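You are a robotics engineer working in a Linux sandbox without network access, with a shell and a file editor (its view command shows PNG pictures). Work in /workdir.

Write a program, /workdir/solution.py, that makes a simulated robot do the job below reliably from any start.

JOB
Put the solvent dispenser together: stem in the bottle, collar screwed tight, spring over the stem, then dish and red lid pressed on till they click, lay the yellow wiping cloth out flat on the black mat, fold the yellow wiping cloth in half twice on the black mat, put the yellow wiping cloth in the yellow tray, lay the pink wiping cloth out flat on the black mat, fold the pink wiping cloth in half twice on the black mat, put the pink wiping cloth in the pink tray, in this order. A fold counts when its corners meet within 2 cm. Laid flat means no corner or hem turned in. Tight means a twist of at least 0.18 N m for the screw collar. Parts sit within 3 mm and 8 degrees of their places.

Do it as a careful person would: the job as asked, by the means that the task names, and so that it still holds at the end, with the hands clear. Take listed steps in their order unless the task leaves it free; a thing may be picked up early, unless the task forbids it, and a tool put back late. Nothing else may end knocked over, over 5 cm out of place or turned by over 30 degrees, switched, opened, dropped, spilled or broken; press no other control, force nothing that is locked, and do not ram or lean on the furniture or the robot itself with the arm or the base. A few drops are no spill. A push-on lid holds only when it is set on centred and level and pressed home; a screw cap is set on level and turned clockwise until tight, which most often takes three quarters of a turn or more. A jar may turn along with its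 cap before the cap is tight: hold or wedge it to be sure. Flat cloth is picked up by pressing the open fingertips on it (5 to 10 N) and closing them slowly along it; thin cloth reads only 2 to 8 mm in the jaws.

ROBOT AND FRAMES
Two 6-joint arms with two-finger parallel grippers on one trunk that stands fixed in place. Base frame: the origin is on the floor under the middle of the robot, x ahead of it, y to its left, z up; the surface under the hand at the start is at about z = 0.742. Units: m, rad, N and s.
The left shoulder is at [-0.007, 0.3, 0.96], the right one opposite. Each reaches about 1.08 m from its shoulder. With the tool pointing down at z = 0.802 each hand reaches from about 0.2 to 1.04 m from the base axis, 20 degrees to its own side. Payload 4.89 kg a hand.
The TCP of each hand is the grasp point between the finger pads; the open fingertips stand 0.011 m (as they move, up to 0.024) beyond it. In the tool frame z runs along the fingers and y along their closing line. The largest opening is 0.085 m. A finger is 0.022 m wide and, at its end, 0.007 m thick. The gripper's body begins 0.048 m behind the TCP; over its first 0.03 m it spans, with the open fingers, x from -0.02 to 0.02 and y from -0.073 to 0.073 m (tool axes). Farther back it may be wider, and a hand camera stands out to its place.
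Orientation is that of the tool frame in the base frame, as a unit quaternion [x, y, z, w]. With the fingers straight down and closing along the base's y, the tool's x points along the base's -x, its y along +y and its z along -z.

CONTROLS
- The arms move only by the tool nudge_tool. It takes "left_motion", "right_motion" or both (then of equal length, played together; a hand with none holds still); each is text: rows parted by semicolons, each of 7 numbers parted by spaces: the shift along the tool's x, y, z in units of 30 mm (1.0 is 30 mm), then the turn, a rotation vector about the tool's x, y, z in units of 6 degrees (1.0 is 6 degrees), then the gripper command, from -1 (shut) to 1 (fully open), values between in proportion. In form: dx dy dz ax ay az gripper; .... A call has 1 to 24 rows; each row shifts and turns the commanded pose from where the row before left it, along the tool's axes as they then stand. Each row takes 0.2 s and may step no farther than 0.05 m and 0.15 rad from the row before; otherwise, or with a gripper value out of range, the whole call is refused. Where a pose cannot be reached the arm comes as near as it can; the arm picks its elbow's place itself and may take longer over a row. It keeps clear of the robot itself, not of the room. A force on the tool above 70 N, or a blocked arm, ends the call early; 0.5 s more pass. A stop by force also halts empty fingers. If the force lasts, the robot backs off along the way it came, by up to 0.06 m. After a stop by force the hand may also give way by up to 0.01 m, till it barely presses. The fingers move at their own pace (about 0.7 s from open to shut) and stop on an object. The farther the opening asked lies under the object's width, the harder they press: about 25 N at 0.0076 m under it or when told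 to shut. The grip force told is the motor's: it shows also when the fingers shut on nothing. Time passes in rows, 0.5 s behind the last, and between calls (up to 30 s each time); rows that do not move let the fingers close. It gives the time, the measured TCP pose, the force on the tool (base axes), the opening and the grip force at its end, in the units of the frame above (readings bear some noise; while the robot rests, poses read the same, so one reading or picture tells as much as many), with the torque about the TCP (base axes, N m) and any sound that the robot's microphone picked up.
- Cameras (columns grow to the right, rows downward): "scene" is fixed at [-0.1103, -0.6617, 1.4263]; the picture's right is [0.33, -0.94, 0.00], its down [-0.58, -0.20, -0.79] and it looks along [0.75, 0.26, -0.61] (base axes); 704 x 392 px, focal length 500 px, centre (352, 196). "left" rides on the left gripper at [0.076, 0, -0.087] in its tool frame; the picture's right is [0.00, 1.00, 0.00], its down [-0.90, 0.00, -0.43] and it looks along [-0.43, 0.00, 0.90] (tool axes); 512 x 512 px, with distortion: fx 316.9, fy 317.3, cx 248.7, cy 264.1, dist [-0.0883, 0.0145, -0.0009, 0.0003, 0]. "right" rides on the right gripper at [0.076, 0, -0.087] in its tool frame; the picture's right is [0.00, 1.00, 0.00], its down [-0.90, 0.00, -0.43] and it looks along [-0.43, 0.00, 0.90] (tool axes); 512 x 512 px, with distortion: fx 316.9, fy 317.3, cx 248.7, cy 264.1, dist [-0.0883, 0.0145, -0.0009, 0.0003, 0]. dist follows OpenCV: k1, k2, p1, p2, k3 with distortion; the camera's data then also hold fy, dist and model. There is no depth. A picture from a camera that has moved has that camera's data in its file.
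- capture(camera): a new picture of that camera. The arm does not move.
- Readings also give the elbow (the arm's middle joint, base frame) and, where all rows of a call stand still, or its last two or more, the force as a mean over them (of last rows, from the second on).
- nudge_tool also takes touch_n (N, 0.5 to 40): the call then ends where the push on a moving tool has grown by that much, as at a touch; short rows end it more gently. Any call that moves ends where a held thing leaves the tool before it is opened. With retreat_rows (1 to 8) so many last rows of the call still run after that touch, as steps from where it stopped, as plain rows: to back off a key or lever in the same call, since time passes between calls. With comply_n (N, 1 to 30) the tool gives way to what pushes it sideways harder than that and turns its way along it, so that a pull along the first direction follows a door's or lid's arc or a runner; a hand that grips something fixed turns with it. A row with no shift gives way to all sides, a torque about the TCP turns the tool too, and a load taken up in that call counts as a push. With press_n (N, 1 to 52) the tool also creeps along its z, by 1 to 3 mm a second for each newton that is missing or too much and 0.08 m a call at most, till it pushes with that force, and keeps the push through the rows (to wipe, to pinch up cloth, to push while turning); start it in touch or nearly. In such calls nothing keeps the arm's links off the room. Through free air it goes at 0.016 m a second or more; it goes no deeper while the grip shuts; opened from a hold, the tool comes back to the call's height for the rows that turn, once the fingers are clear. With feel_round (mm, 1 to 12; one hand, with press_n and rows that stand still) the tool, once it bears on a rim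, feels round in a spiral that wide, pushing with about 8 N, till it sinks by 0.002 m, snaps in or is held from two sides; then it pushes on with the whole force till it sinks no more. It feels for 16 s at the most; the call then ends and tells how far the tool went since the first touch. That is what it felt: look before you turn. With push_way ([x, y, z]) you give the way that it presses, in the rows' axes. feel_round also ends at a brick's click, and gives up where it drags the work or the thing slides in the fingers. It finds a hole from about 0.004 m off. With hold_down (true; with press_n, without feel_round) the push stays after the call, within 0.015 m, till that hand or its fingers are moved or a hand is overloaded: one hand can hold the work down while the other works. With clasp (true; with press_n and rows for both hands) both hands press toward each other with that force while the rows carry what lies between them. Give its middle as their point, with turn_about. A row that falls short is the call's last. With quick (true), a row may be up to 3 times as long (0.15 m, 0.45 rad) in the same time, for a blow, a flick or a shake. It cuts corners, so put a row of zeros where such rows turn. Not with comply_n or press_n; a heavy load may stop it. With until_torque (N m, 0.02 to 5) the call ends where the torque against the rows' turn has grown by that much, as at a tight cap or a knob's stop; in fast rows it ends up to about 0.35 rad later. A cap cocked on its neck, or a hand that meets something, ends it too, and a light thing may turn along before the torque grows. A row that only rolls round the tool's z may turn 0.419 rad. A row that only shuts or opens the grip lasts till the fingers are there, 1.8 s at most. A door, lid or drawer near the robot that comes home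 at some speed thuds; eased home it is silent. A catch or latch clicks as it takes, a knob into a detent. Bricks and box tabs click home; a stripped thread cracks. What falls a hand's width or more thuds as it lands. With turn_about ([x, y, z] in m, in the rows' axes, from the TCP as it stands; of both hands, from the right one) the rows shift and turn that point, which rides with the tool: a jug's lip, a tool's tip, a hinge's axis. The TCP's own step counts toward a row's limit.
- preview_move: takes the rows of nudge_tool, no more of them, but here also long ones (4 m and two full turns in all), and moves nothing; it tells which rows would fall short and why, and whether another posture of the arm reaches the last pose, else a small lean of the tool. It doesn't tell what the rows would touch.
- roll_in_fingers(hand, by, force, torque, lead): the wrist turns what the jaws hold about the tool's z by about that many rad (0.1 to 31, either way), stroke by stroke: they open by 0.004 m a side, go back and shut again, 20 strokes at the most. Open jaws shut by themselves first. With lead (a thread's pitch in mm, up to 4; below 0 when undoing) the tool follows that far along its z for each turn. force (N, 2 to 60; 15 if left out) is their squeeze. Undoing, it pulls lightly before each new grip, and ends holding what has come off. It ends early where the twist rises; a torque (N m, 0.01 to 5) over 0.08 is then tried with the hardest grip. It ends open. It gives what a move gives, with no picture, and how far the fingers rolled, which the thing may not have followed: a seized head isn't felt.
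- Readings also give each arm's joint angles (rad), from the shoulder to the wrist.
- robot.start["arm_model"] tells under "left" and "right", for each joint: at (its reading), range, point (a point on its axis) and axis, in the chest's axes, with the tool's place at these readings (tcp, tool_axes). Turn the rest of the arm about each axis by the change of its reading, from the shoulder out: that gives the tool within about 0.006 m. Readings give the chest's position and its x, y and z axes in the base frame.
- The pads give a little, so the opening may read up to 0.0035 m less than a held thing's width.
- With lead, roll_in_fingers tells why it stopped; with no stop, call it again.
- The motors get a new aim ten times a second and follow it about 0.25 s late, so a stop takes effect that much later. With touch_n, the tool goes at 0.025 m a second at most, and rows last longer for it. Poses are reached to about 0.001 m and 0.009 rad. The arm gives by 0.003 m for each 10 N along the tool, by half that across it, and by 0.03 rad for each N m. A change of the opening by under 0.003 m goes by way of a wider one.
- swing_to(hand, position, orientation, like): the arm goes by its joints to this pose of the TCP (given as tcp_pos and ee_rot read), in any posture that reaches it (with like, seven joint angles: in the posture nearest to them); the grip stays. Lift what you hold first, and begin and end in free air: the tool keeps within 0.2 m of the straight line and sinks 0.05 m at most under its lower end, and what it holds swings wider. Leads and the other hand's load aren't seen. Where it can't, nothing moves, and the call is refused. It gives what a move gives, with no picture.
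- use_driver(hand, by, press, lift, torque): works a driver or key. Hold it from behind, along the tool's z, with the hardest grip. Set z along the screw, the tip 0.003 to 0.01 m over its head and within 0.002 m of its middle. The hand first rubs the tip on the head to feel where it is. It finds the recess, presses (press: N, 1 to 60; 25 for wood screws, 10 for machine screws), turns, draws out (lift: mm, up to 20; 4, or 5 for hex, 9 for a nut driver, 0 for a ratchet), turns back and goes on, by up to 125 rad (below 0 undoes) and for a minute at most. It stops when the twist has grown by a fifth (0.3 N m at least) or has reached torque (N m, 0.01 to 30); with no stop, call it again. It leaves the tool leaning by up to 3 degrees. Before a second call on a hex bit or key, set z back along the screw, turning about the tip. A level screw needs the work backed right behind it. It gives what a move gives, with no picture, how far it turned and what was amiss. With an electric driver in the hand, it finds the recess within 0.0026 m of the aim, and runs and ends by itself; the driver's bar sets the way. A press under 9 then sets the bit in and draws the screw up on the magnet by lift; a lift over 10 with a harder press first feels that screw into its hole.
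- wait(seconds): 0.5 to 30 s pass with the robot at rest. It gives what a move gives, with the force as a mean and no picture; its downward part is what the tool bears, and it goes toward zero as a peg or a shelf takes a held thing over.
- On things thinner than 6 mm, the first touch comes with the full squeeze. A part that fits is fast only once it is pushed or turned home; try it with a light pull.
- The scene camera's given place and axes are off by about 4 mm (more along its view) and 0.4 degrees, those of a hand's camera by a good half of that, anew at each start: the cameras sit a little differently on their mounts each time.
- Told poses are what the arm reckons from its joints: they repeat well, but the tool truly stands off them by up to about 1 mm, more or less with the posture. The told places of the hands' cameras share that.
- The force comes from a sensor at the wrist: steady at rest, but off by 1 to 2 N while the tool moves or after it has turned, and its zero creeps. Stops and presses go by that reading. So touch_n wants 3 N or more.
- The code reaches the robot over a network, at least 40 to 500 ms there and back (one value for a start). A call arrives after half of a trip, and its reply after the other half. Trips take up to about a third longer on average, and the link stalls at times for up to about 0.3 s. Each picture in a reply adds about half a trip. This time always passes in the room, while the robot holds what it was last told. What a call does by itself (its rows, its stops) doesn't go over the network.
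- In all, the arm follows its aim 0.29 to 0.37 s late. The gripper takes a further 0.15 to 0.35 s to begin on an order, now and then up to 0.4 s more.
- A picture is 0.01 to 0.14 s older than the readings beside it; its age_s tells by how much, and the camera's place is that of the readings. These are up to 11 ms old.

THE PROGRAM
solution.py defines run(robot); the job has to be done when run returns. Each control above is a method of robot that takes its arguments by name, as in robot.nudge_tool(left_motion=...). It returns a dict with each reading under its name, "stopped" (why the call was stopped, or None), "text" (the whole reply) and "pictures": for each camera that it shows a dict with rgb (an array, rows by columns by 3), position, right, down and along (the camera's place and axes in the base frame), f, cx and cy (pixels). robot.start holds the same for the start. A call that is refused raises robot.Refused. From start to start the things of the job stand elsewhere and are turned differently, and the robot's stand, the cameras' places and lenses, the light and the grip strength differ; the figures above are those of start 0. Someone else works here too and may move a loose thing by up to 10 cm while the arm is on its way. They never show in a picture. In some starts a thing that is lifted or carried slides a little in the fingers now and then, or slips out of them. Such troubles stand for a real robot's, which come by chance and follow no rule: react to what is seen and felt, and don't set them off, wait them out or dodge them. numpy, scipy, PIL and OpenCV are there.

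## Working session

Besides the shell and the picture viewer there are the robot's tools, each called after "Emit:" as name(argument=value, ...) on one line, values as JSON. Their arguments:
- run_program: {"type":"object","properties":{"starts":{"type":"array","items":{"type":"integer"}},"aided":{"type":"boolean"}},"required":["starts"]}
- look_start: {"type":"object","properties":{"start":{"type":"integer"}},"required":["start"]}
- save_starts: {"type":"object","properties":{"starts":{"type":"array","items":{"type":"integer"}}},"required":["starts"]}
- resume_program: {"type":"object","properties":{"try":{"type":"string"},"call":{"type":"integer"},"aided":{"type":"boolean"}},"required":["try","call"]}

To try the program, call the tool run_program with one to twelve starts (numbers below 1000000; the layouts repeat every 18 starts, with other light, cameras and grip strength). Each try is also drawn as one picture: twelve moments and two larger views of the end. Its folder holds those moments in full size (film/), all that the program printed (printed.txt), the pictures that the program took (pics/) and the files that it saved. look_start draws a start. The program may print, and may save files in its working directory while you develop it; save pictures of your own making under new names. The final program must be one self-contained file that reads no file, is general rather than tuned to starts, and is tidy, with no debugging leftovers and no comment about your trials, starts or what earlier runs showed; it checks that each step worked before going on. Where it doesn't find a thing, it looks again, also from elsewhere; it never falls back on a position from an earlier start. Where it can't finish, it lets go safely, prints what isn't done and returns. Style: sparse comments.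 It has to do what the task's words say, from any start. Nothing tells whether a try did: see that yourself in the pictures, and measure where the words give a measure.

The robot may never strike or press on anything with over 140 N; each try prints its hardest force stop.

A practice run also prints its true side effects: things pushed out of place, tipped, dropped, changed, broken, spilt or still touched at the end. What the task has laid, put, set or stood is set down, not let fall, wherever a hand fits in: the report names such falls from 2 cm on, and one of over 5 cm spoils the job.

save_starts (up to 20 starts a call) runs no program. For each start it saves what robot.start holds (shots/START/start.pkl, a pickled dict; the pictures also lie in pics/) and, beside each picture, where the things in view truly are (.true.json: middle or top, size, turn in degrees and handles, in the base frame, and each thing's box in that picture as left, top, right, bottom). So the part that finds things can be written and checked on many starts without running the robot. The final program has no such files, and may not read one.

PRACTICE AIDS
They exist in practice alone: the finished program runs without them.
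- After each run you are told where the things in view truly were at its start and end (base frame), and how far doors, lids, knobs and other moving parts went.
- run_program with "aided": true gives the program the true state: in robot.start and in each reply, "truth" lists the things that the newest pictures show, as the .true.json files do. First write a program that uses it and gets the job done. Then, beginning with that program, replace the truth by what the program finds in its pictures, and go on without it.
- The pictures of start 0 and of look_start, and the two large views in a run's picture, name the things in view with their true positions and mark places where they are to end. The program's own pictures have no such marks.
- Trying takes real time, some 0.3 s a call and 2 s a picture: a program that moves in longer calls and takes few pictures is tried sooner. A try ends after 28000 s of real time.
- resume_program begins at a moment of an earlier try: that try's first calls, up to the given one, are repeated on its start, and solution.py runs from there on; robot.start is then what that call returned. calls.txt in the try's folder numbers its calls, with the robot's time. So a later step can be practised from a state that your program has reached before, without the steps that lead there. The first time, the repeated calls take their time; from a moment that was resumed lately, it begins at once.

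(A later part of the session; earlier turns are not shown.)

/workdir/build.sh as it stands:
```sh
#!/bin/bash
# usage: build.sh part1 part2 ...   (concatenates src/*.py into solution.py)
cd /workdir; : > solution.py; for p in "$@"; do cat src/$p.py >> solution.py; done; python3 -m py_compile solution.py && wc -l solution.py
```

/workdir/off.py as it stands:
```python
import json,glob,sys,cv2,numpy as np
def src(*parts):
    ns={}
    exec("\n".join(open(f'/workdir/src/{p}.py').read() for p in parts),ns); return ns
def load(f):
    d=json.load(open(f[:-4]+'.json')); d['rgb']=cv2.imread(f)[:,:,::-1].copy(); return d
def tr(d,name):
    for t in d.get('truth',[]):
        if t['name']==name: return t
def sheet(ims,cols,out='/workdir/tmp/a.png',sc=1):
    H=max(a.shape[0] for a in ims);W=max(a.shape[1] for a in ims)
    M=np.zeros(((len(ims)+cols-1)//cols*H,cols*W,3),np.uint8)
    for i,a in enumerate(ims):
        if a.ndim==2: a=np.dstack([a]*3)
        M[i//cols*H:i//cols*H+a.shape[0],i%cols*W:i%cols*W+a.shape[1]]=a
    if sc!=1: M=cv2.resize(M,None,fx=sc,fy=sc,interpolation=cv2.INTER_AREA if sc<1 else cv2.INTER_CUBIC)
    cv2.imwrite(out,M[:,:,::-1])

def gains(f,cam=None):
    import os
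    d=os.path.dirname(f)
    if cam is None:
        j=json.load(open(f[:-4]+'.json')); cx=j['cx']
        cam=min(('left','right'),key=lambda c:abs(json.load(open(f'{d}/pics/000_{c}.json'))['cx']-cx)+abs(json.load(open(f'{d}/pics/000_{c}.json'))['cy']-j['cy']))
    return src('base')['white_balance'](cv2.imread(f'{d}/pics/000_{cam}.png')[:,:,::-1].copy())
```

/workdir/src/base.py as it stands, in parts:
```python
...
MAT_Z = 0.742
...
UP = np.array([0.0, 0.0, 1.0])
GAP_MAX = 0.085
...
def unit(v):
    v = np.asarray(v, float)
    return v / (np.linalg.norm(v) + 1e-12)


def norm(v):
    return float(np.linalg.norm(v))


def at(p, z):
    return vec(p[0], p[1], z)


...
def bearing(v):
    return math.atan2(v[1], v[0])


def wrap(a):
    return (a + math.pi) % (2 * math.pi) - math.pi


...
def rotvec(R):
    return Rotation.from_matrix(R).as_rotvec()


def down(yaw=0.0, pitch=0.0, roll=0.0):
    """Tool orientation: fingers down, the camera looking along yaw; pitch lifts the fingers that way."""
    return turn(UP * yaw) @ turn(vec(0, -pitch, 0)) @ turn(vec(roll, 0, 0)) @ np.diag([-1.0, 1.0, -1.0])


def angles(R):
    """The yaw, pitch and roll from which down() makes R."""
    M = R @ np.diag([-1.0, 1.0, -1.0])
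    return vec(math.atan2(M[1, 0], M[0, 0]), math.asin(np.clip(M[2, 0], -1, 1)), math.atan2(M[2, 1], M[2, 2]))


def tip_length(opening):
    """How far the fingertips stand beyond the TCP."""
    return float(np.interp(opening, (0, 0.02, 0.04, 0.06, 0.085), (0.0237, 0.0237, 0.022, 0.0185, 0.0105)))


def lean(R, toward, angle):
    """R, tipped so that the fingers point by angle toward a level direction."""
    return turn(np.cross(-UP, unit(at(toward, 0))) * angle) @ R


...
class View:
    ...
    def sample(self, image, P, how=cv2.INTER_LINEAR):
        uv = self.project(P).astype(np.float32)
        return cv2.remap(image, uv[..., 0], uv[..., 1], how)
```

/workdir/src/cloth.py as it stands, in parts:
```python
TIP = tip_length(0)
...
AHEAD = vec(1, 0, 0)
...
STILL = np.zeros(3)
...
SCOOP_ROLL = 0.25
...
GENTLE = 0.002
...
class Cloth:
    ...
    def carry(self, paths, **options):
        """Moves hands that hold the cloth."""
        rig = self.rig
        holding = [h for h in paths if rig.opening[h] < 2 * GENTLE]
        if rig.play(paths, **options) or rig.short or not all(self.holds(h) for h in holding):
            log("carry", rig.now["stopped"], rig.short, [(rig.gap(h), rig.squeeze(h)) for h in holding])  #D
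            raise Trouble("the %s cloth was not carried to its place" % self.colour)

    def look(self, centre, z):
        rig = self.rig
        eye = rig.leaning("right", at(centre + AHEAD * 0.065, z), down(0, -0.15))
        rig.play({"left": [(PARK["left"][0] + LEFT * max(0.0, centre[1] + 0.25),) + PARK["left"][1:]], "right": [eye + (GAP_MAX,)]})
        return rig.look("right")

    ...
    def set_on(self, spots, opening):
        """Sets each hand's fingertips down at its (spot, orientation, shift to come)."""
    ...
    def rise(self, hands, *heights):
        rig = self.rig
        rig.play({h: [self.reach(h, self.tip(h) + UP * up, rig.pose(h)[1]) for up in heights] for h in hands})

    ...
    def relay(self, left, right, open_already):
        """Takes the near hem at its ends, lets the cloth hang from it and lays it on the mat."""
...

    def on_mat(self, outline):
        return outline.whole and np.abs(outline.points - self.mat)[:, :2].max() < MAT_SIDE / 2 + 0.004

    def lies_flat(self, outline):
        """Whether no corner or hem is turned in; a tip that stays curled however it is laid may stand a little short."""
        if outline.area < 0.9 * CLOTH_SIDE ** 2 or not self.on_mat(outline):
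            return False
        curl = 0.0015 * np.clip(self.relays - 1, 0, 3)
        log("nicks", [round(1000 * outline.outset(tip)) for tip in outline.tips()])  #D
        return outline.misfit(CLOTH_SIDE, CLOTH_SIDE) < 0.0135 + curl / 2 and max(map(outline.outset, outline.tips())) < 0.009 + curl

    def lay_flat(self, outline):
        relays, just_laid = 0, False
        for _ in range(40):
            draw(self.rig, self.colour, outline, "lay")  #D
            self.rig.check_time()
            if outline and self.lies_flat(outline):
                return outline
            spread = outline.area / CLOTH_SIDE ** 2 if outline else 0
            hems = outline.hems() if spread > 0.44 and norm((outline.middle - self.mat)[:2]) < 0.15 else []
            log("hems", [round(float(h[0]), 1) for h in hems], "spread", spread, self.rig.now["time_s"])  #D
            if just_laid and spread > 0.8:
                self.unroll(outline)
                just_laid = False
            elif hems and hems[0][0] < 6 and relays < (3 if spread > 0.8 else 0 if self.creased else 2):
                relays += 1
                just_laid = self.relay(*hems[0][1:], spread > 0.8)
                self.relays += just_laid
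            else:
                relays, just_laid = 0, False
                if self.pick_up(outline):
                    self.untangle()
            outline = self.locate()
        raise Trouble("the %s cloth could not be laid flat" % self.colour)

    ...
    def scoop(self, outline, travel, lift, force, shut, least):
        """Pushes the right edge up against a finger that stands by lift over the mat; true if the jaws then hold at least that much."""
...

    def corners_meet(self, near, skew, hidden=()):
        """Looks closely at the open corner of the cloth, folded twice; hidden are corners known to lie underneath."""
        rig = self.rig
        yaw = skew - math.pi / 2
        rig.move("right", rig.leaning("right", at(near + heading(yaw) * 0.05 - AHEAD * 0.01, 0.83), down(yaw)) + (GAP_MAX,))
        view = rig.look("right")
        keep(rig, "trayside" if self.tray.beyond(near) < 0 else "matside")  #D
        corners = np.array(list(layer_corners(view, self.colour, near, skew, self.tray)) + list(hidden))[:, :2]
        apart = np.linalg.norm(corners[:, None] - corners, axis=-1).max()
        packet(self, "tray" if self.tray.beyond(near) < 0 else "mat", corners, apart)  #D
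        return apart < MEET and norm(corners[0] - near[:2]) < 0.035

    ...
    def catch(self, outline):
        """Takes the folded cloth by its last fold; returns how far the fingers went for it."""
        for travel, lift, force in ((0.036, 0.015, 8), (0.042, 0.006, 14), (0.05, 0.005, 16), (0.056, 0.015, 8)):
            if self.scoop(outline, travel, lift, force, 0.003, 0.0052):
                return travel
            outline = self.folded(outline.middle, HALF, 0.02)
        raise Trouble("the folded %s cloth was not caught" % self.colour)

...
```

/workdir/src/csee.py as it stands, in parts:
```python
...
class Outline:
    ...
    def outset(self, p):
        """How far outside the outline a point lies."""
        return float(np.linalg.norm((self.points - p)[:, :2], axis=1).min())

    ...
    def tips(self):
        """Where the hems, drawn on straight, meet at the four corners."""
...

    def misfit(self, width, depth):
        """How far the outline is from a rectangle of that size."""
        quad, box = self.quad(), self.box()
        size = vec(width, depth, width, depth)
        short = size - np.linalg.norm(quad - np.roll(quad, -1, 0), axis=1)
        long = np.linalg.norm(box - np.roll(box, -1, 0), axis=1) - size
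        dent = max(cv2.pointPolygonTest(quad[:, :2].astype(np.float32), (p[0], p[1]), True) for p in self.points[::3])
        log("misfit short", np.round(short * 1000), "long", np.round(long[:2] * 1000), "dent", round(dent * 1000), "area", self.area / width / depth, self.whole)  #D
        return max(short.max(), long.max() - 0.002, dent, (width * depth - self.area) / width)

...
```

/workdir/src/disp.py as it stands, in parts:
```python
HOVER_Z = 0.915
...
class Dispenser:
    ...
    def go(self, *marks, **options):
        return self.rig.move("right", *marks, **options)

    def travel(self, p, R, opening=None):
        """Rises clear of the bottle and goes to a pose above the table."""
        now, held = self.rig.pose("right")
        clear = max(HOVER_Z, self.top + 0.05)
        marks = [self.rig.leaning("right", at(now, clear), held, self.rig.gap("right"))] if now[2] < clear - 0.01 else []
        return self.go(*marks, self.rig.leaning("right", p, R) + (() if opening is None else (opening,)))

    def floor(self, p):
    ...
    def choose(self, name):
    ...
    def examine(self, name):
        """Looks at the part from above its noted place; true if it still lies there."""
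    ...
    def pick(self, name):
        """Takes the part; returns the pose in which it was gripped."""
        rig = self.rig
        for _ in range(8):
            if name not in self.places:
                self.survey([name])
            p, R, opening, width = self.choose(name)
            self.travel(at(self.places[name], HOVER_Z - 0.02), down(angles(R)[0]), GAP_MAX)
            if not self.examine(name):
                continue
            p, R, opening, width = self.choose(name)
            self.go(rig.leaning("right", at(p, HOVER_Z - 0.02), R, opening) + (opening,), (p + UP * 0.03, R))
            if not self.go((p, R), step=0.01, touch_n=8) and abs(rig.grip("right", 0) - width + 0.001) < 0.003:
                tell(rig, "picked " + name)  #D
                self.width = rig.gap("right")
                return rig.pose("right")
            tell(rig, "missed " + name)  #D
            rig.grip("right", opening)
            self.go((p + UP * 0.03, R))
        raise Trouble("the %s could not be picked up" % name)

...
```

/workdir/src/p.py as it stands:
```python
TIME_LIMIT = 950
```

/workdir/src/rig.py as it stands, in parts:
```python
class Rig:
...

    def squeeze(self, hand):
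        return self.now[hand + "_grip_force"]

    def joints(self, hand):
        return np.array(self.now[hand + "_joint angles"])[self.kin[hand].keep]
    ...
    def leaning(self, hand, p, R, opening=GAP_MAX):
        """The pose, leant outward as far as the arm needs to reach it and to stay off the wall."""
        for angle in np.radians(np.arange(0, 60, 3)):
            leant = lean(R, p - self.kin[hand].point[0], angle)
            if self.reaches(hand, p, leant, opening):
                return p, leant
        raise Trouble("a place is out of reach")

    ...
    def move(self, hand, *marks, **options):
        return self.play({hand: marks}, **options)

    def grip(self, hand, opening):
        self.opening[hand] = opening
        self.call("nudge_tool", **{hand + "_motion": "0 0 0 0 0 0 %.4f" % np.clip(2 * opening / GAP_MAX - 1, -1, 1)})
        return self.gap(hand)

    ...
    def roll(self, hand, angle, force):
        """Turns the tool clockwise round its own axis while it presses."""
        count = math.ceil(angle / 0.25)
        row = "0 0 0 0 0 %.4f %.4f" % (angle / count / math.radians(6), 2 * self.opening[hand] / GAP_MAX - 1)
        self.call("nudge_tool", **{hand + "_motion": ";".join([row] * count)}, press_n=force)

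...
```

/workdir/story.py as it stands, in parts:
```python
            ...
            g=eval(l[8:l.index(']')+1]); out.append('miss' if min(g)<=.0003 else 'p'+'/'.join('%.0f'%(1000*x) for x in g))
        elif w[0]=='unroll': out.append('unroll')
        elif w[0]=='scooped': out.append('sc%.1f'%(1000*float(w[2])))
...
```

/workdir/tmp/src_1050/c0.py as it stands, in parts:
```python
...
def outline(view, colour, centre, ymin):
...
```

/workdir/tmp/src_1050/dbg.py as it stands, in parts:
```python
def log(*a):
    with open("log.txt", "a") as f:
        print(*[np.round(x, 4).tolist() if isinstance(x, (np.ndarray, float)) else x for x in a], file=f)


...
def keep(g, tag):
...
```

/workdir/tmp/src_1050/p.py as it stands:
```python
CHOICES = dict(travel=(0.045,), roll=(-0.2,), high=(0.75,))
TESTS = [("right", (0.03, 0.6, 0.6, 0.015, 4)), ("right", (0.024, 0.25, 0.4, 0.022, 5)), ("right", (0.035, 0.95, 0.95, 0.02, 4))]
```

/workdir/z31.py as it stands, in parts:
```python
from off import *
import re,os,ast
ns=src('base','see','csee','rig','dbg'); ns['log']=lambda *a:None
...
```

View /workdir/tmp/a.png

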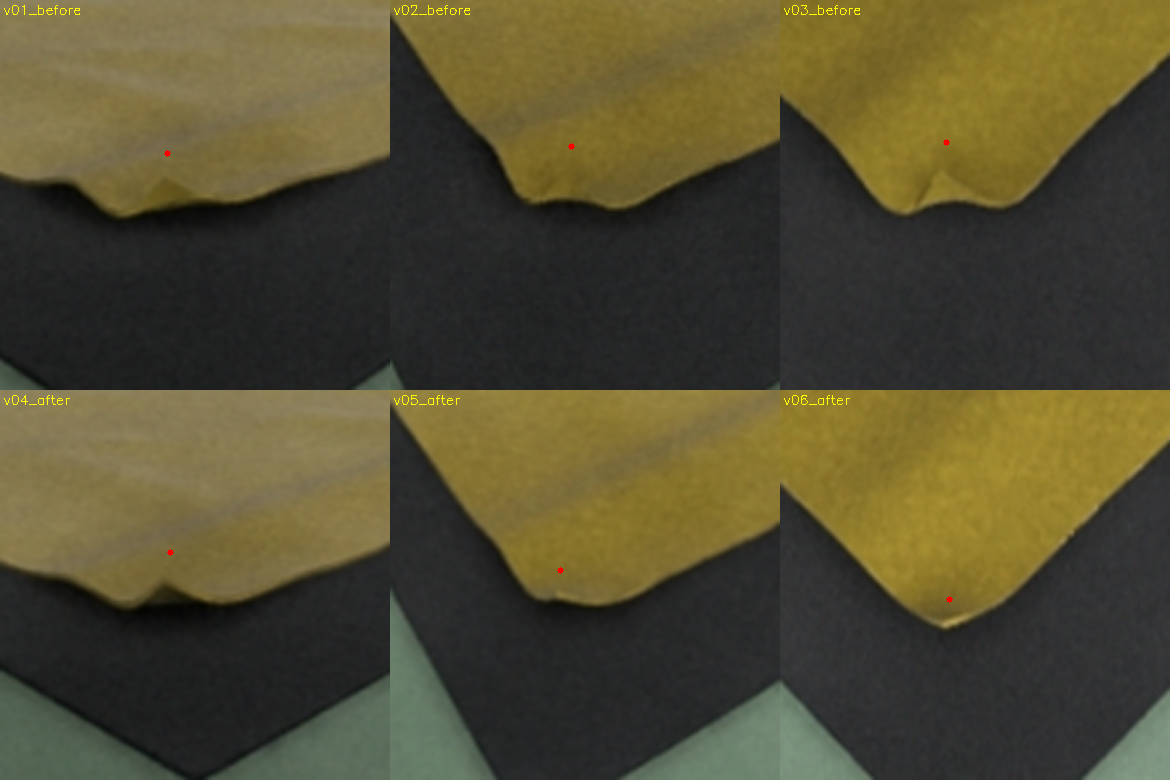

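```bash
cd /workdir
diff src/cloth_034.txt src/cloth.py | head -230; cat > z32.py <<'E'
from off import *
import re,os
ns=src('base','see','csee','rig','dbg'); ns['log']=lambda *a:None
rows=[]
for r in sorted(sum((glob.glob('runs/%s*'%b) for b in sys.argv[1:]),[])):
    fs=sorted(glob.glob(r+'/s*_lay.png'),key=lambda f:int(re.search(r'/s(\d+)_',f).group(1)))
    if not fs: continue
    g=gains(fs[0],'right')
    for f in fs:
        d=json.load(open(f[:-4]+'.json')); ts=[t for t in d['truth'] if 'wiping' in t['name'] and t['lies_open']>.925]
        if not ts: continue
        t=ts[0]; C=np.array(t['own_corners']); v=ns['View'](load(f),g)
        tray=ns['Tray'](np.array([[5,5,0],[5,6,0],[6,6,0],[6,5,0.]]))
        o=ns['find_cloth'](v,t['name'].split()[0],C.mean(0),tray)
        quad,box=o.quad(),o.box()
        short=1000*(.278-np.linalg.norm(quad-np.roll(quad,-1,0),axis=1))
        long=1000*(np.linalg.norm(box-np.roll(box,-1,0),axis=1)-.278)[:2]
        dent=1000*max(cv2.pointPolygonTest(quad[:,:2].astype(np.float32),(p[0],p[1]),True) for p in o.points[::3])
        nick=[1000*o.outset(x) for x in o.tips()]
        ts_=1000*(.274-np.linalg.norm((C-np.roll(C,-1,0))[:,:2],axis=1))
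        rows.append((ts_.max(),r[-4:],os.path.basename(f)[:4],t['lies_open'],np.round(ts_).astype(int).tolist(),round(1000*t['top_z']-742),'| area %.3f'%(o.area/.278**2),'short',np.round(short).astype(int).tolist(),'long',round(long.max()),'dent',round(dent),'nick',round(max(nick))))
pickle.dump(rows,open('tmp/flat.pkl','wb'))
for x in sorted(rows): print(*x[1:])
E
python3 -c "import pickle" && sed -i 's/^import re,os/import re,os,pickle/' z32.py && python3 z32.py 034 036 | cut -c1-130
```

```text
13c13,14
< MEET = 0.019
---
> MEET = 0.0195
> GENTLE = 0.002
23a25
>         self.creased = False
30c32,33
<         return self.rig.opening[hand] == 0 and self.rig.gap(hand) > 0.0005
---
>         rig = self.rig
>         return rig.opening[hand] < 2 * GENTLE and rig.gap(hand) > 0.0005 and rig.squeeze(hand) > 0.6
45c48
<         holding = [h for h in paths if rig.opening[h] == 0]
---
>         holding = [h for h in paths if rig.opening[h] < 2 * GENTLE]
46a50
>             log("carry", rig.now["stopped"], rig.short, [(rig.gap(h), rig.squeeze(h)) for h in holding])  #D
100c104
<         rig.play({h: [(p + drift * k, R, opening * (1 - k)) for k in (0, 0, 0.2, 0.4, 0.6, 0.8, 1, 1, 1)]
---
>         rig.play({h: [(p + drift * k, R, opening + (GENTLE - opening) * k) for k in (0, 0, 0.2, 0.4, 0.6, 0.8, 1, 1, 1)]
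104,105c108,109
<         log("pinched", [rig.gap(h) for h in spots])  #D
<         if all(rig.gap(hand) > 0.0012 for hand in spots):
---
>         log("pinched", [rig.gap(h) * (rig.squeeze(h) > 2) for h in spots], [rig.squeeze(h) for h in spots])  #D
>         if all(rig.squeeze(hand) > 2 for hand in spots):
185c189
<         aim, depth = (near, 0.024) if up > 0.03 else (lowest, 0.017)
---
>         aim, depth = (near, 0.01 + 0.2 * up) if up > 0.03 else (lowest, 0.017)
196,197c200,204
<         gap = rig.grip(taker, 0)
<         log("took", taker, up, gap, rig.now["time_s"])  #D
---
>         gap = rig.grip(taker, GENTLE)
>         soft = gap, rig.squeeze(taker)  #D
>         if rig.squeeze(taker) < 6:
>             gap = rig.grip(taker, 0)
>         log("took", taker, up, gap, rig.now["time_s"], soft)  #D
240c247,250
<         """Lifts the cloth by its sharpest corner, later by its nearest one, or else out of the tray."""
---
>         """Lifts the cloth by its top layer: near its sharpest corner, later its nearest, and after folding its open one."""
>         def rank(corner):
>             return -corner[1] @ (AHEAD + LEFT) if self.creased else corner[1][0] if self.picks else corner[3]
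> 
242,243c252,253
<         for _, p, into, angle in sorted(outline.corners(), key=lambda k: k[1][0] if self.picks else k[3]) if outline else ():
<             spot, R = p + into * 0.04, down(wrap(2 * bearing(into)) / 2)
---
>         for _, p, into, _ in sorted(outline.corners(), key=rank) if outline else ():
>             spot, R = p + into * (0.065 if self.creased else 0.05), down(wrap(2 * bearing(into)) / 2)
247,248c257,258
<         grips.append((outline.middle, down()) if outline else (self.tray.middle, down(self.tray.skew)))
<         spot, R = grips[self.misses % len(grips)]
---
>         grips.append((outline.middle, down()) if outline else (self.tray.middle + (AHEAD + LEFT) * 0.02, down(self.tray.skew)))
>         spot, R = grips[self.misses // 2 % len(grips)]
250c260
<         if not self.pinch({"right": (spot, R, STILL)}, 0.05):
---
>         if not self.pinch({"right": (spot, R, STILL)}, min(0.05, (0.025 if self.creased else 0.034) + 0.008 * self.misses)):
253c263
<         self.picks, self.misses = self.picks + 1, 0
---
>         self.picks, self.misses, self.creased = self.picks + 1, 0, False
266c276
<             if not self.take(taker, holder, hull, 0.07 if last else 0.014, misses):
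---
>             if not self.take(taker, holder, hull, (0.07, 0.05)[self.picks % 2] if last else 0.014, misses):
277a288
>         scene(self.rig, self.colour, "taut")  #D
325,326c336,337
<     def lay_flat(self, outline, relays):
<         just_laid = False
---
>     def lay_flat(self, outline):
>         relays, just_laid = 0, False
338c349
<             elif hems and hems[0][0] < 6 and relays < (4 if spread > 0.8 else 2):
---
>             elif hems and hems[0][0] < 6 and relays < (3 if spread > 0.8 else 0 if self.creased else 2):
361c372
<         left, right = (nl + fl) / 2 + AHEAD * 0.0035, (nr + fr) / 2
---
>         left, right = (nl + fl) / 2 + AHEAD * 0.0058, (nr + fr) / 2 + AHEAD * 0.0018
369c380
<         scene(self.rig, self.colour, "hang")  #D
---
>         self.creased = True
374c385
<         return self.folded(end + AHEAD * 0.05, CLOTH_SIDE, 0.013)
---
>         return self.folded(end + AHEAD * 0.05, CLOTH_SIDE, 0.016)
376,377c387,388
<     def scoop(self, outline, travel, lift, force, least):
<         """Pushes the right edge up against a finger that stands by lift over the mat; true if the jaws then hold that much."""
---
>     def scoop(self, outline, travel, lift, force, shut, least):
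>         """Pushes the right edge up against a finger that stands by lift over the mat; true if the jaws then hold at least that much."""
383c394
<             opening = travel * (1 - k)
---
>             opening = travel + (shut - travel) * k
386c397
<             pad = at(edge + into * (travel * k - 0.006), z + 0.007 * math.sin(roll))
---
>             pad = at(edge + into * (travel - opening - 0.006), z + 0.007 * math.sin(roll))
396,397c407,410
<         log("scooped", travel, rig.gap("right"), z - MAT_Z, rig.now["time_s"])  #D
<         if rig.gap("right") > least:
---
>         pressed = rig.gap("right")  #D
>         rig.move("right", *[pose(1, z + 0.0015 + GIVE * force)] * 2)
>         log("scooped", travel, rig.gap("right"), z - MAT_Z, rig.now["time_s"], pressed, rig.squeeze("right"))  #D
>         if rig.gap("right") > least and rig.squeeze("right") > 2:
413c426
<                 tip = middle - way * (radius - 0.003 * k) * math.cos(k * math.pi) + UP * (0.8 * radius * math.sin(k * math.pi) + 0.004 + 0.011 * k)
---
>                 tip = middle - way * (radius + 0.002 * k) * math.cos(k * math.pi) + UP * (0.8 * radius * math.sin(k * math.pi) + 0.004 + 0.011 * k)
451c464
<             if self.scoop(outline, travel, 0.0025, 16, 0.001) and self.turn_over(outline, travel):
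---
>             if self.scoop(outline, travel, 0.0025, 16, GENTLE, GENTLE) and self.turn_over(outline, travel):
453c466
<             outline = self.folded(outline.middle, CLOTH_SIDE, 0.014)
---
>             outline = self.folded(outline.middle, CLOTH_SIDE, 0.017)
456c469
<         under = [outline.quad()[3]]
---
>         under = [outline.quad()[3] - LEFT * 0.005]
467,468c480,481
<         for travel in (0.035, 0.04, 0.045):
<             if self.scoop(outline, travel, 0.015, 8, 0.0022):
---
>         for travel, lift, force in ((0.036, 0.015, 8), (0.042, 0.006, 14), (0.05, 0.005, 16), (0.056, 0.015, 8)):
>             if self.scoop(outline, travel, lift, force, 0.003, 0.0052):
509c522
<                 return self.stow(self.fold_along(self.fold_across(self.lay_flat(outline, 2 * (attempt > 0)))))
---
>                 return self.stow(self.fold_along(self.fold_across(self.lay_flat(outline))))
1027 s51_ 1.0 [0, -3, 0, 1] 9 | area 1.010 short [0, 3, 4, 5] long 6 dent 1 nick 6
1038 s61_ 0.98 [-1, 2, -1, -4] 11 | area 1.005 short [2, 1, 1, 5] long 4 dent 0 nick 5
1032 s25_ 0.98 [-1, 3, 3, -2] 9 | area 0.993 short [3, 4, 8, 6] long 3 dent 0 nick 6
1027 s80_ 0.99 [3, 0, 3, 1] 9 | area 1.001 short [5, 1, 3, 5] long 4 dent 3 nick 4
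1038 s59_ 1.0 [2, 5, 0, -1] 10 | area 0.984 short [7, 4, 3, 9] long 4 dent 2 nick 5
1039 s28_ 0.96 [5, 4, 3, -1] 9 | area 0.977 short [6, 3, 8, 8] long 6 dent 3 nick 5
1024 s70_ 0.99 [2, 4, 5, 4] 11 | area 0.988 short [6, 8, 9, 9] long 2 dent 0 nick 7
1045 s26_ 0.98 [6, 1, 3, 5] 10 | area 0.975 short [8, 11, 8, 7] long 5 dent 1 nick 5
1029 s76_ 0.99 [6, 3, 6, 3] 10 | area 1.010 short [5, 5, 6, 4] long 6 dent 1 nick 9
1042 s45_ 0.98 [5, 2, 6, -3] 9 | area 0.989 short [9, 2, 11, 8] long 3 dent 3 nick 8
1025 s31_ 0.97 [1, 1, 3, 6] 10 | area 0.974 short [7, 11, 7, 6] long 1 dent 3 nick 5
1027 s29_ 1.0 [0, 1, 7, 1] 8 | area 0.986 short [7, 5, 7, 12] long 2 dent 0 nick 8
1025 s65_ 0.98 [1, 2, 7, 6] 11 | area 0.998 short [3, 4, 11, 6] long 6 dent 4 nick 11
1037 s26_ 0.98 [3, 8, 7, -1] 13 | area 0.979 short [5, 4, 11, 6] long 5 dent 4 nick 5
1046 s25_ 0.97 [3, 8, 1, 2] 11 | area 0.982 short [5, 6, 11, 5] long 6 dent 2 nick 6
1034 s63_ 0.98 [4, 1, 8, 4] 10 | area 0.996 short [5, 9, 3, 3] long 4 dent 1 nick 5
1032 s61_ 0.95 [4, 2, 8, 7] 17 | area 0.978 short [8, 6, 8, 7] long 1 dent 2 nick 8
1036 s48_ 0.99 [8, 8, -2, -4] 13 | area 1.008 short [9, 8, -1, 1] long 6 dent 1 nick 4
1046 s62_ 0.98 [8, -1, 7, -1] 10 | area 0.975 short [9, 5, 11, 5] long 5 dent 3 nick 9
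1038 s34_ 1.0 [1, 1, 0, 8] 12 | area 0.988 short [12, 5, 8, 6] long 3 dent 0 nick 9
1045 s86_ 0.98 [0, 1, 8, 1] 10 | area 1.008 short [2, 10, 5, 1] long 5 dent 0 nick 7
1035 s28_ 0.98 [1, 1, 9, 3] 9 | area 0.981 short [5, 6, 10, 3] long 6 dent 5 nick 7
1024 s33_ 0.97 [3, 3, 3, 9] 10 | area 0.967 short [11, 8, 9, 9] long 5 dent 2 nick 7
1034 s25_ 0.97 [9, 6, 5, 2] 10 | area 0.979 short [8, 9, 8, 9] long 4 dent 2 nick 5
1044 s48_ 0.99 [3, 3, 3, 9] 13 | area 0.996 short [7, 4, 8, 11] long 3 dent 0 nick 6
1033 s25_ 0.99 [4, 9, 3, 2] 13 | area 0.984 short [8, 6, 7, 10] long 3 dent 0 nick 4
1039 s51_ 0.96 [9, 2, 0, 5] 11 | area 0.965 short [3, 5, 11, 7] long 7 dent 5 nick 4
1034 s47_ 0.99 [9, 6, 3, 2] 11 | area 1.010 short [6, 10, 3, 2] long 5 dent 0 nick 8
1028 s29_ 0.98 [3, 2, 9, 4] 13 | area 0.983 short [9, 7, 7, 12] long 2 dent 0 nick 9
1029 s33_ 0.95 [2, 8, 1, 9] 9 | area 0.969 short [13, 8, 12, 7] long 9 dent 1 nick 6
1040 s52_ 0.98 [7, 10, 3, 3] 13 | area 0.979 short [8, 11, 9, 7] long 3 dent 1 nick 10
1042 s76_ 0.98 [-1, 3, 1, 10] 11 | area 0.984 short [12, 6, 5, 3] long 3 dent 2 nick 7
1036 s26_ 0.98 [7, 10, 3, 4] 13 | area 0.980 short [11, 8, 8, 9] long 2 dent 0 nick 8
1038 s81_ 0.96 [6, 11, 8, 11] 13 | area 0.965 short [12, 10, 11, 16] long 6 dent 1 nick 8
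1042 s41_ 0.98 [6, 0, 11, -3] 9 | area 0.977 short [14, 2, 11, 7] long 1 dent 5 nick 8
1036 s24_ 0.97 [12, 11, 0, 7] 12 | area 0.967 short [14, 12, 5, 11] long 3 dent 3 nick 7
1043 s28_ 0.99 [10, 12, 2, 1] 9 | area 0.988 short [15, 5, 7, 4] long 3 dent 1 nick 10
1043 s32_ 0.99 [11, 12, 3, 3] 9 | area 0.984 short [5, 6, 7, 18] long 4 dent 0 nick 12
1044 s44_ 1.0 [10, 13, 2, 6] 13 | area 0.996 short [9, 1, 17, 6] long 4 dent 1 nick 10
1046 s23_ 0.96 [5, 5, 13, 7] 16 | area 0.951 short [9, 10, 8, 20] long 7 dent 3 nick 7
1035 s26_ 0.94 [10, 1, 6, 13] 16 | area 0.934 short [8, 17, 8, 4] long 1 dent 15 nick 7
1043 s36_ 0.97 [13, 13, 6, -1] 10 | area 0.974 short [19, 3, 11, 5] long 2 dent 3 nick 8
1043 s49_ 0.99 [11, 14, 0, 0] 9 | area 0.985 short [6, 15, 7, 4] long 2 dent 0 nick 13
1027 s27_ 0.94 [6, 0, 4, 14] 26 | area 0.931 short [16, 13, 6, 11] long 0 dent 23 nick 14
1031 s41_ 0.94 [11, 14, 2, 11] 23 | area 0.947 short [13, 3, 17, 7] long 2 dent 24 nick 12
1043 s57_ 0.98 [12, 14, 0, 3] 9 | area 0.982 short [7, 19, 8, 4] long 1 dent 0 nick 10
1031 s37_ 0.96 [14, 14, 14, 6] 14 | area 0.964 short [8, 5, 16, 20] long 4 dent 4 nick 13
1043 s53_ 0.98 [12, 14, 0, 4] 9 | area 0.979 short [7, 18, 9, 4] long 1 dent 0 nick 9
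1029 s74_ 0.96 [1, 0, 14, 3] 15 | area 0.978 short [15, 2, 3, 5] long 6 dent 13 nick 12
1031 s53_ 0.97 [14, 0, 2, 1] 11 | area 0.975 short [12, 5, 9, 11] long 4 dent 0 nick 6
1027 s25_ 0.95 [5, 3, 14, 10] 12 | area 0.948 short [17, 11, 8, 18] long 3 dent 2 nick 9
1046 s87_ 0.96 [6, 15, 3, 4] 12 | area 0.963 short [14, 8, 10, 10] long 7 dent 1 nick 8
1031 s35_ 0.99 [10, 15, 6, 4] 13 | area 0.983 short [6, 1, 18, 10] long 3 dent 1 nick 12
1031 s43_ 0.98 [12, 15, 3, 0] 13 | area 0.994 short [3, 2, 16, 8] long 5 dent 1 nick 13
1035 s77_ 0.96 [15, 7, 0, -1] 14 | area 0.987 short [3, 1, 13, 9] long 6 dent 7 nick 7
1031 s39_ 0.98 [11, 15, 4, 1] 13 | area 0.989 short [4, 2, 17, 9] long 3 dent 1 nick 13
1043 s75_ 1.0 [11, 15, 8, 2] 12 | area 0.983 short [12, 7, 3, 19] long 2 dent 2 nick 11
1025 s67_ 0.95 [3, 15, 5, 2] 21 | area 0.967 short [17, 8, 6, 7] long 3 dent 20 nick 10
1046 s58_ 0.94 [6, 15, 15, -1] 20 | area 0.942 short [17, 16, 10, 6] long 5 dent 8 nick 8
1027 s49_ 0.99 [1, 0, 17, 1] 14 | area 1.002 short [2, 3, 3, 15] long 5 dent 1 nick 5
1029 s31_ 0.96 [2, 2, 5, 17] 10 | area 0.959 short [21, 8, 7, 10] long 4 dent 11 nick 9
1043 s26_ 0.95 [17, 12, 1, 11] 16 | area 0.945 short [10, 14, 5, 17] long 1 dent 7 nick 10
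1043 s73_ 0.97 [4, 17, 10, 5] 14 | area 0.971 short [14, 11, 11, 17] long 1 dent 2 nick 13
1033 s23_ 0.93 [17, 16, 2, 2] 21 | area 0.922 short [8, 7, 6, 33] long 1 dent 9 nick 7
1040 s48_ 0.97 [9, 18, 2, 3] 13 | area 0.964 short [15, 14, 8, 9] long 1 dent 0 nick 11
1039 s26_ 0.93 [18, 15, -3, -2] 19 | area 0.930 short [22, 2, 2, 20] long 5 dent 25 nick 9
1044 s40_ 0.98 [13, 20, 4, 19] 14 | area 0.969 short [11, 3, 22, 14] long 4 dent 3 nick 9
1023 s45_ 0.98 [1, -1, 8, 20] 21 | area 0.987 short [20, 5, 2, 5] long 3 dent 1 nick 12
1030 s53_ 0.99 [12, 3, 15, 21] 14 | area 0.991 short [0, 3, 10, 26] long 4 dent 0 nick 19
1046 s85_ 0.93 [7, 19, 21, 2] 15 | area 0.942 short [17, 18, 9, 11] long -3 dent 4 nick 7
1023 s41_ 0.99 [0, -1, 3, 21] 20 | area 0.984 short [20, 7, 2, 4] long 2 dent 2 nick 10
1040 s50_ 0.94 [7, 14, 21, 3] 15 | area 0.938 short [15, 9, 8, 29] long 1 dent 7 nick 11
1043 s34_ 0.95 [21, 18, 2, -1] 13 | area 0.945 short [15, 3, 7, 25] long 3 dent 10 nick 15
1043 s47_ 0.93 [15, 21, 18, 2] 14 | area 0.923 short [13, 20, 7, 24] long 1 dent 5 nick 14
1028 s49_ 0.96 [22, 0, 3, 11] 14 | area 0.965 short [9, 3, 1, 13] long 4 dent 12 nick 8
1046 s60_ 0.93 [4, -3, 22, 7] 23 | area 0.927 short [25, 2, 9, 13] long 4 dent 27 nick 9
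1031 s31_ 0.93 [23, 22, 7, 10] 17 | area 0.924 short [12, 15, 24, 15] long 5 dent 8 nick 9
1030 s79_ 0.99 [8, 2, 21, 23] 13 | area 0.991 short [3, 4, 25, 13] long 2 dent 1 nick 21
1027 s78_ 0.95 [10, 1, 2, 23] 14 | area 0.961 short [13, 2, 3, 16] long 3 dent 11 nick 7
1030 s49_ 0.97 [14, 3, 18, 23] 12 | area 0.984 short [3, 4, 13, 22] long 4 dent 3 nick 19
1045 s24_ 0.94 [9, 1, 0, 23] 19 | area 0.941 short [10, 15, 6, 7] long 1 dent 15 nick 11
1023 s49_ 0.98 [0, -2, 8, 24] 22 | area 0.985 short [21, 5, 1, 6] long 3 dent 1 nick 13
1042 s43_ 0.93 [4, 18, 24, 0] 19 | area 0.932 short [28, 7, 8, 21] long 0 dent 11 nick 8
1030 s61_ 0.97 [14, 2, 17, 24] 14 | area 0.980 short [3, 4, 15, 25] long 5 dent 3 nick 15
1045 s51_ 0.95 [4, 8, 24, -2] 15 | area 0.975 short [2, 10, 0, 13] long 6 dent 3 nick 4
1028 s27_ 0.93 [24, 1, 10, 9] 16 | area 0.937 short [14, 26, 5, 13] long 1 dent 5 nick 11
1035 s73_ 0.96 [24, 5, 5, 1] 15 | area 0.983 short [5, 5, 12, 16] long 4 dent 6 nick 9
1024 s66_ 0.96 [15, 24, 6, 15] 17 | area 0.953 short [13, 5, 25, 11] long 2 dent 4 nick 10
1030 s57_ 0.98 [14, 3, 17, 24] 14 | area 0.980 short [2, 4, 13, 26] long 5 dent 2 nick 15
1030 s75_ 1.0 [10, 4, 22, 24] 13 | area 0.993 short [4, 3, 27, 14] long 3 dent 0 nick 21
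1042 s39_ 0.95 [5, 3, 25, -1] 14 | area 0.945 short [26, 4, 10, 11] long 0 dent 14 nick 8
1030 s71_ 0.98 [13, 12, 22, 25] 10 | area 0.990 short [3, 4, 26, 16] long 3 dent 0 nick 19
1042 s74_ 0.93 [-1, 1, 8, 28] 15 | area 0.933 short [24, 14, 3, 5] long 1 dent 12 nick 9
1030 s51_ 0.96 [9, 7, 29, 31] 14 | area 0.957 short [27, 12, 6, 20] long 3 dent -1 nick 26
1044 s38_ 0.94 [25, 17, 14, 31] 16 | area 0.940 short [32, 15, 16, 6] long 0 dent 10 nick 11
1027 s23_ 0.94 [5, -1, 31, 10] 14 | area 0.934 short [6, 10, 5, 42] long 7 dent 0 nick 9
1029 s72_ 0.95 [17, 18, 33, 11] 22 | area 0.979 short [26, 25, 5, 10] long 5 dent 3 nick 14
1023 s47_ 0.93 [0, -2, 16, 34] 24 | area 0.925 short [14, 27, 2, 6] long 3 dent 20 nick 21
1038 s79_ 0.94 [3, 27, 14, 35] 14 | area 0.943 short [8, 19, 7, 42] long 1 dent 0 nick 13
1038 s32_ 0.95 [26, 1, 15, 46] 20 | area 0.950 short [40, 4, 8, 21] long 3 dent 2 nick 15
1038 s30_ 0.96 [8, 1, -2, 55] 25 | area 0.945 short [41, 8, 8, 4] long 1 dent 0 nick 4
1023 s37_ 0.95 [0, 0, 20, 57] 16 | area 0.951 short [59, 2, 3, 5] long 2 dent 2 nick 5
1029 s68_ 0.93 [15, 64, 60, 2] 27 | area 0.947 short [45, 29, 9, 4] long 4 dent 2 nick 27
1038 s28_ 0.93 [28, 3, -3, 70] 25 | area 0.920 short [47, 23, 11, 4] long 1 dent 0 nick 6
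1038 s26_ 0.94 [8, 4, 1, 80] 20 | area 0.923 short [49, 11, 10, 7] long 1 dent 1 nick 4
```

```bash
cd /workdir && cp src/cloth.py src/cloth_036.txt && python3 - <<'E'
s=open('src/cloth.py').read()
def rep(a,b):
    global s
    assert s.count(a)==1,(a,s.count(a))
    s=s.replace(a,b)
rep("GENTLE = 0.002\n","")
rep('''        rig = self.rig
        return rig.opening[hand] < 2 * GENTLE and rig.gap(hand) > 0.0005 and rig.squeeze(hand) > 0.6
''','''        return self.rig.opening[hand] == 0 and self.rig.gap(hand) > 0.0005
''')
rep("rig.opening[h] < 2 * GENTLE]","rig.opening[h] == 0]")
rep("[(rig.gap(h), rig.squeeze(h)) for h in holding]","[rig.gap(h) for h in holding]")
rep("opening + (GENTLE - opening) * k","opening * (1 - k)")
rep('''        log("pinched", [rig.gap(h) * (rig.squeeze(h) > 2) for h in spots], [rig.squeeze(h) for h in spots])  #D
        if all(rig.squeeze(hand) > 2 for hand in spots):''','''        log("pinched", [rig.gap(h) * (rig.gap(h) > 0.0012) for h in spots])  #D
        if all(rig.gap(hand) > 0.0012 for hand in spots):''')
rep('''        gap = rig.grip(taker, GENTLE)
        soft = gap, rig.squeeze(taker)  #D
        if rig.squeeze(taker) < 6:
            gap = rig.grip(taker, 0)
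        log("took", taker, up, gap, rig.now["time_s"], soft)  #D
''','''        gap = rig.grip(taker, 0)
        log("took", taker, up, gap, rig.now["time_s"])  #D
''')
rep("(0.07, 0.05)[self.picks % 2] if last","(0.065, 0.05, 0.045)[self.picks % 3] if last")
rep('''    def on_mat(self, outline):''','''    def smooth(self, outline):
        """Wipes the bluntest corner outward with one finger while the other one pins the cloth."""
        tip = max(outline.tips(), key=outline.outset)
        into, start = unit(at(outline.middle - tip, 0)), 0.01 + 2 * min(outline.outset(tip), 0.028)
        self.set_on({"right": (tip + into * start, down(wrap(2 * bearing(into) - math.pi) / 2), STILL)}, 0.004)
        p, R = self.rig.pose("right")
        openings = 0.004 + (start + 0.01) * np.clip(np.arange(-1, 9) / 7, 0, 1)
        self.rig.move("right", *[(p - into * (o - 0.004) / 2 - UP * (TIP - tip_length(o)), R, o) for o in openings], press_n=4)
        self.rise(["right"], 0.02, 0.1)
        log("smooth", outline.outset(tip))  #D

    def on_mat(self, outline):''')
rep('''        curl = 0.0015 * np.clip(self.relays - 1, 0, 3)''','''        curl = 0.001 * np.clip(self.relays - 2, 0, 4)''')
rep('''< 0.0135 + curl / 2 and max(map(outline.outset, outline.tips())) < 0.009 + curl''','''< 0.0145 + curl and outline.bluntness() < 0.0095 + curl''')
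rep('''        relays, just_laid = 0, False
        for _ in range(40):''','''        relays, just_laid, smoothed = 0, False, 0
        for _ in range(60):''')
rep('''                just_laid = False
            elif hems and''','''                just_laid = False
            elif spread > 0.95 and self.relays > 1 and smoothed < 2 and outline.bluntness() > 0.0075:
                self.smooth(outline)
                smoothed += 1
            elif hems and''')
rep('''                relays += 1
                just_laid = self.relay''','''                relays, smoothed = relays + 1, 0
                just_laid = self.relay''')
a=s.index("    def scoop(self"); b=s.index("    def corners_meet")
s=s[:a]+'''    def scoop(self, outline, travel, lift, force):
        """Pushes the right edge up against a finger that stands by lift over the mat; returns the poses that undo this."""
        rig = self.rig
        nl, nr, fr, fl = outline.box()
        edge, into = (nr + fr) / 2, unit(nl + fl - nr - fr)

        def pose(k, z):
            opening = travel * (1 - k)
            roll = min(SCOOP_ROLL, lift / (opening + 0.007))
            R = lean(down(bearing(into) - math.pi / 2), into, roll)
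            pad = at(edge + into * (travel * k - 0.006), z + 0.007 * math.sin(roll))
            return pad + R[:, 1] * opening / 2 - R[:, 2] * tip_length(opening), R, opening

        p, R, _ = pose(0, MAT_Z)
        rig.move("right", (p + UP * 0.07, R, travel), (p + UP * 0.015, R))
        rig.move("right", (p - UP * 0.004, R), step=0.005, touch_n=5)
        z = MAT_Z + rig.pose("right")[0][2] - p[2]
        for shares in ((0, 0, 0), (0.17, 0.33, 0.5), (0.67, 0.83, 1, 1, 1)):
            rig.move("right", *[pose(k, z) for k in shares], press_n=force)
            z += rig.pose("right")[0][2] - pose(shares[-1], z)[0][2]
        log("scooped", travel, rig.gap("right"), z - MAT_Z, rig.now["time_s"])  #D
        return [pose(k, z + 0.001) for k in (1, 0.8, 0.6, 0.4, 0.2, 0, 0)]

    def put_back(self, poses):
        self.rig.move("right", *poses, press_n=3)
        self.rise(["right"], 0.03, 0.12)

    def turn_over(self, outline, travel):
        """Takes the scooped edge over to the left one; if the lower layer stays behind, takes it back instead."""
        rig = self.rig
        nl, nr, fr, fl = outline.box()
        middle, way = (nl + nr + fr + fl) / 4, unit(nl + fl - nr - fr)
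        radius = norm(nl - nr) / 2 - travel + 0.006

        def arc(*steps):
            for k in np.array(steps) / 18:
                R = lean(down(bearing(way) - math.pi / 2), way, SCOOP_ROLL - 0.55 * k)
                tip = middle - way * (radius + 0.0035 * k) * math.cos(k * math.pi) + AHEAD * 0.003 * k
                yield tip + UP * (0.8 * radius * math.sin(k * math.pi) + 0.004 + 0.011 * k) - R[:, 2] * TIP, R

        self.carry({"right": list(arc(1, 2, 4, 6, 8))})
        view = rig.look("right")
        keep(rig, "mid")  #D
        corner = [[fr + way * a + unit(nr - fr) * b for a in np.linspace(0.015, 0.05, 8)] for b in np.linspace(0, 0.03, 7)]
        behind = view.sample(getattr(view.shades, self.colour), corner).mean() > 0.2
        log("behind", behind)  #D
        if behind:
            back = list(arc(6, 4, 2, 1, 0))
            self.carry({"right": back + [(back[-1][0] - way * 0.004, back[-1][1])]})
            return False
        self.carry({"right": list(arc(10, 12, 14, 16, 17, 18))})
        p, R = rig.pose("right")
        drift = (way + UP * 2 * abs(R[2, 1])) * 0.015
        rig.move("right", *[(p + drift * k, R, 0.03 * k) for k in (0.25, 0.5, 0.75, 1, 1)])
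        rig.move("right", (p + drift + way * 0.045, R), (p + drift + way * 0.05 + UP * 0.08, R), step=0.012)
        self.rise(["right"], 0.06)
        return True

'''+s[b:]
rep('''            if self.scoop(outline, travel, 0.0025, 16, GENTLE, GENTLE) and self.turn_over(outline, travel):
                break
''','''            undo = self.scoop(outline, travel, 0.0025, 16)
            if self.rig.gap("right") > 0.0012 and self.turn_over(outline, travel):
                break
            self.put_back(undo)
''')
rep('''        for travel, lift, force in ((0.036, 0.015, 8), (0.042, 0.006, 14), (0.05, 0.005, 16), (0.056, 0.015, 8)):
            if self.scoop(outline, travel, lift, force, 0.003, 0.0052):
                return travel
''','''        for travel in (0.035, 0.04, 0.046):
            undo = self.scoop(outline, travel, 0.015, 8)
            if self.rig.gap("right") > 0.0012:
                return travel
            self.put_back(undo)
''')
open('src/cloth.py','w').write(s)

s=open('src/csee.py').read()
rep('''    def misfit(self, width, depth):''','''    def bluntness(self):
        """How far the bluntest corner falls short of its tip."""
        return max(map(self.outset, self.tips()))

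    def misfit(self, width, depth):''')
open('src/csee.py','w').write(s)

s=open('src/rig.py').read()
rep('''    def squeeze(self, hand):
        return self.now[hand + "_grip_force"]

''','')
open('src/rig.py','w').write(s)

s=open('src/disp.py').read()
rep('''        """Rises clear of the bottle and goes to a pose above the table."""
        now, held = self.rig.pose("right")
        clear = max(HOVER_Z, self.top + 0.05)
        marks = [self.rig.leaning("right", at(now, clear), held, self.rig.gap("right"))] if now[2] < clear - 0.01 else []
        return self.go(*marks, self.rig.leaning("right", p, R) + (() if opening is None else (opening,)))
''','''        """Rises clear of the bottle and goes to a pose above the table; true if it did not get there."""
        rig = self.rig
        now, held = rig.pose("right")
        clear = max(HOVER_Z, self.top + 0.05)
        marks = []
        if now[2] < clear - 0.01 and (norm((p - now)[:2]) > 0.02 or p[2] > now[2] + 0.01 or norm(rotvec(held.T @ R)) > 0.5):
            now = at(now, clear)
            marks.append(rig.leaning("right", now, held, rig.gap("right")))
        first, last = angles(held)[0], angles(R)[0]
        for t in np.linspace(0, 1, 2 + int(abs(last - first) / 0.9))[1:-1]:
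            marks.append(rig.leaning("right", at(now + (p - now) * t, max(now[2], p[2])), down(first + (last - first) * t)))
        return self.go(*marks, rig.leaning("right", p, R) + (() if opening is None else (opening,))) or rig.short
''')
rep('''            self.travel(at(self.places[name], HOVER_Z - 0.02), down(angles(R)[0]), GAP_MAX)
            if not self.examine(name):
                continue
            p, R, opening, width = self.choose(name)
            self.go(rig.leaning("right", at(p, HOVER_Z - 0.02), R, opening) + (opening,), (p + UP * 0.03, R))
            if not self.go((p, R), step=0.01, touch_n=8) and''','''            if self.travel(at(self.places[name], HOVER_Z - 0.02), down(angles(R)[0]), GAP_MAX) or not self.examine(name):
                continue
            p, R, opening, width = self.choose(name)
            if abs(angles(R)[0] - angles(rig.pose("right")[1])[0]) > 0.6 and self.travel(at(p, HOVER_Z - 0.02), R):
                continue
            if self.go(rig.leaning("right", at(p, HOVER_Z - 0.02), R, opening) + (opening,), (p + UP * 0.03, R)) or rig.short:
                continue
            if not self.go((p, R), step=0.01, touch_n=8) and''')
rep("        if now[2] < clear - 0.01 and (norm((p - now)[:2]) > 0.02 or p[2] > now[2] + 0.01 or norm(rotvec(held.T @ R)) > 0.5):","        if now[2] < clear - 0.01:")
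rep("        for _ in range(8):\n            if name not in self.places:","        for _ in range(10):\n            if name not in self.places:")
open('src/disp.py','w').write(s)
E
sed -i "s/elif w\[0\]=='unroll': out.append('unroll')/elif w[0] in('unroll','smooth'): out.append(w[0])/" story.py
python3 t9.py 2>&1 | grep -- "->\|TROUBLE\|Error\|File" | cut -c1-150 | head -20; cat src/x4.py
```

```text
relay -> True
relay -> True
f1 -> <__main__.O object at 0x7f1db7e17c50>
f2 TROUBLE the corners of the yellow cloth do not meet
settle -> <__main__.O object at 0x7f1db715e360>
meet -> False
stow TROUBLE the yellow cloth does not lie folded in its tray
pick -> True
down -> None
relay -> True
relay -> True
f1 -> <__main__.O object at 0x7f1dbe7a72f0>
f2 TROUBLE the edge of the yellow cloth was not caught
settle -> <__main__.O object at 0x7f1db7167dd0>
meet -> False
stow TROUBLE the yellow cloth does not lie folded in its tray
pick -> True
down -> None
relay -> True
relay -> True


def run(robot):
    rig = Rig(robot)
    try:
        Dispenser(rig, find_the_mat(rig)).assemble()
        log("DONE")
    except Trouble as t:
        log("TROUBLE", t)
```

```bash
cd /workdir && echo "TIME_LIMIT = 1050" > src/p.py && ./build.sh base see csee rig dbg cdbg disp cloth main p && cp solution.py sol_038.py
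```

```text
1923 solution.py
```

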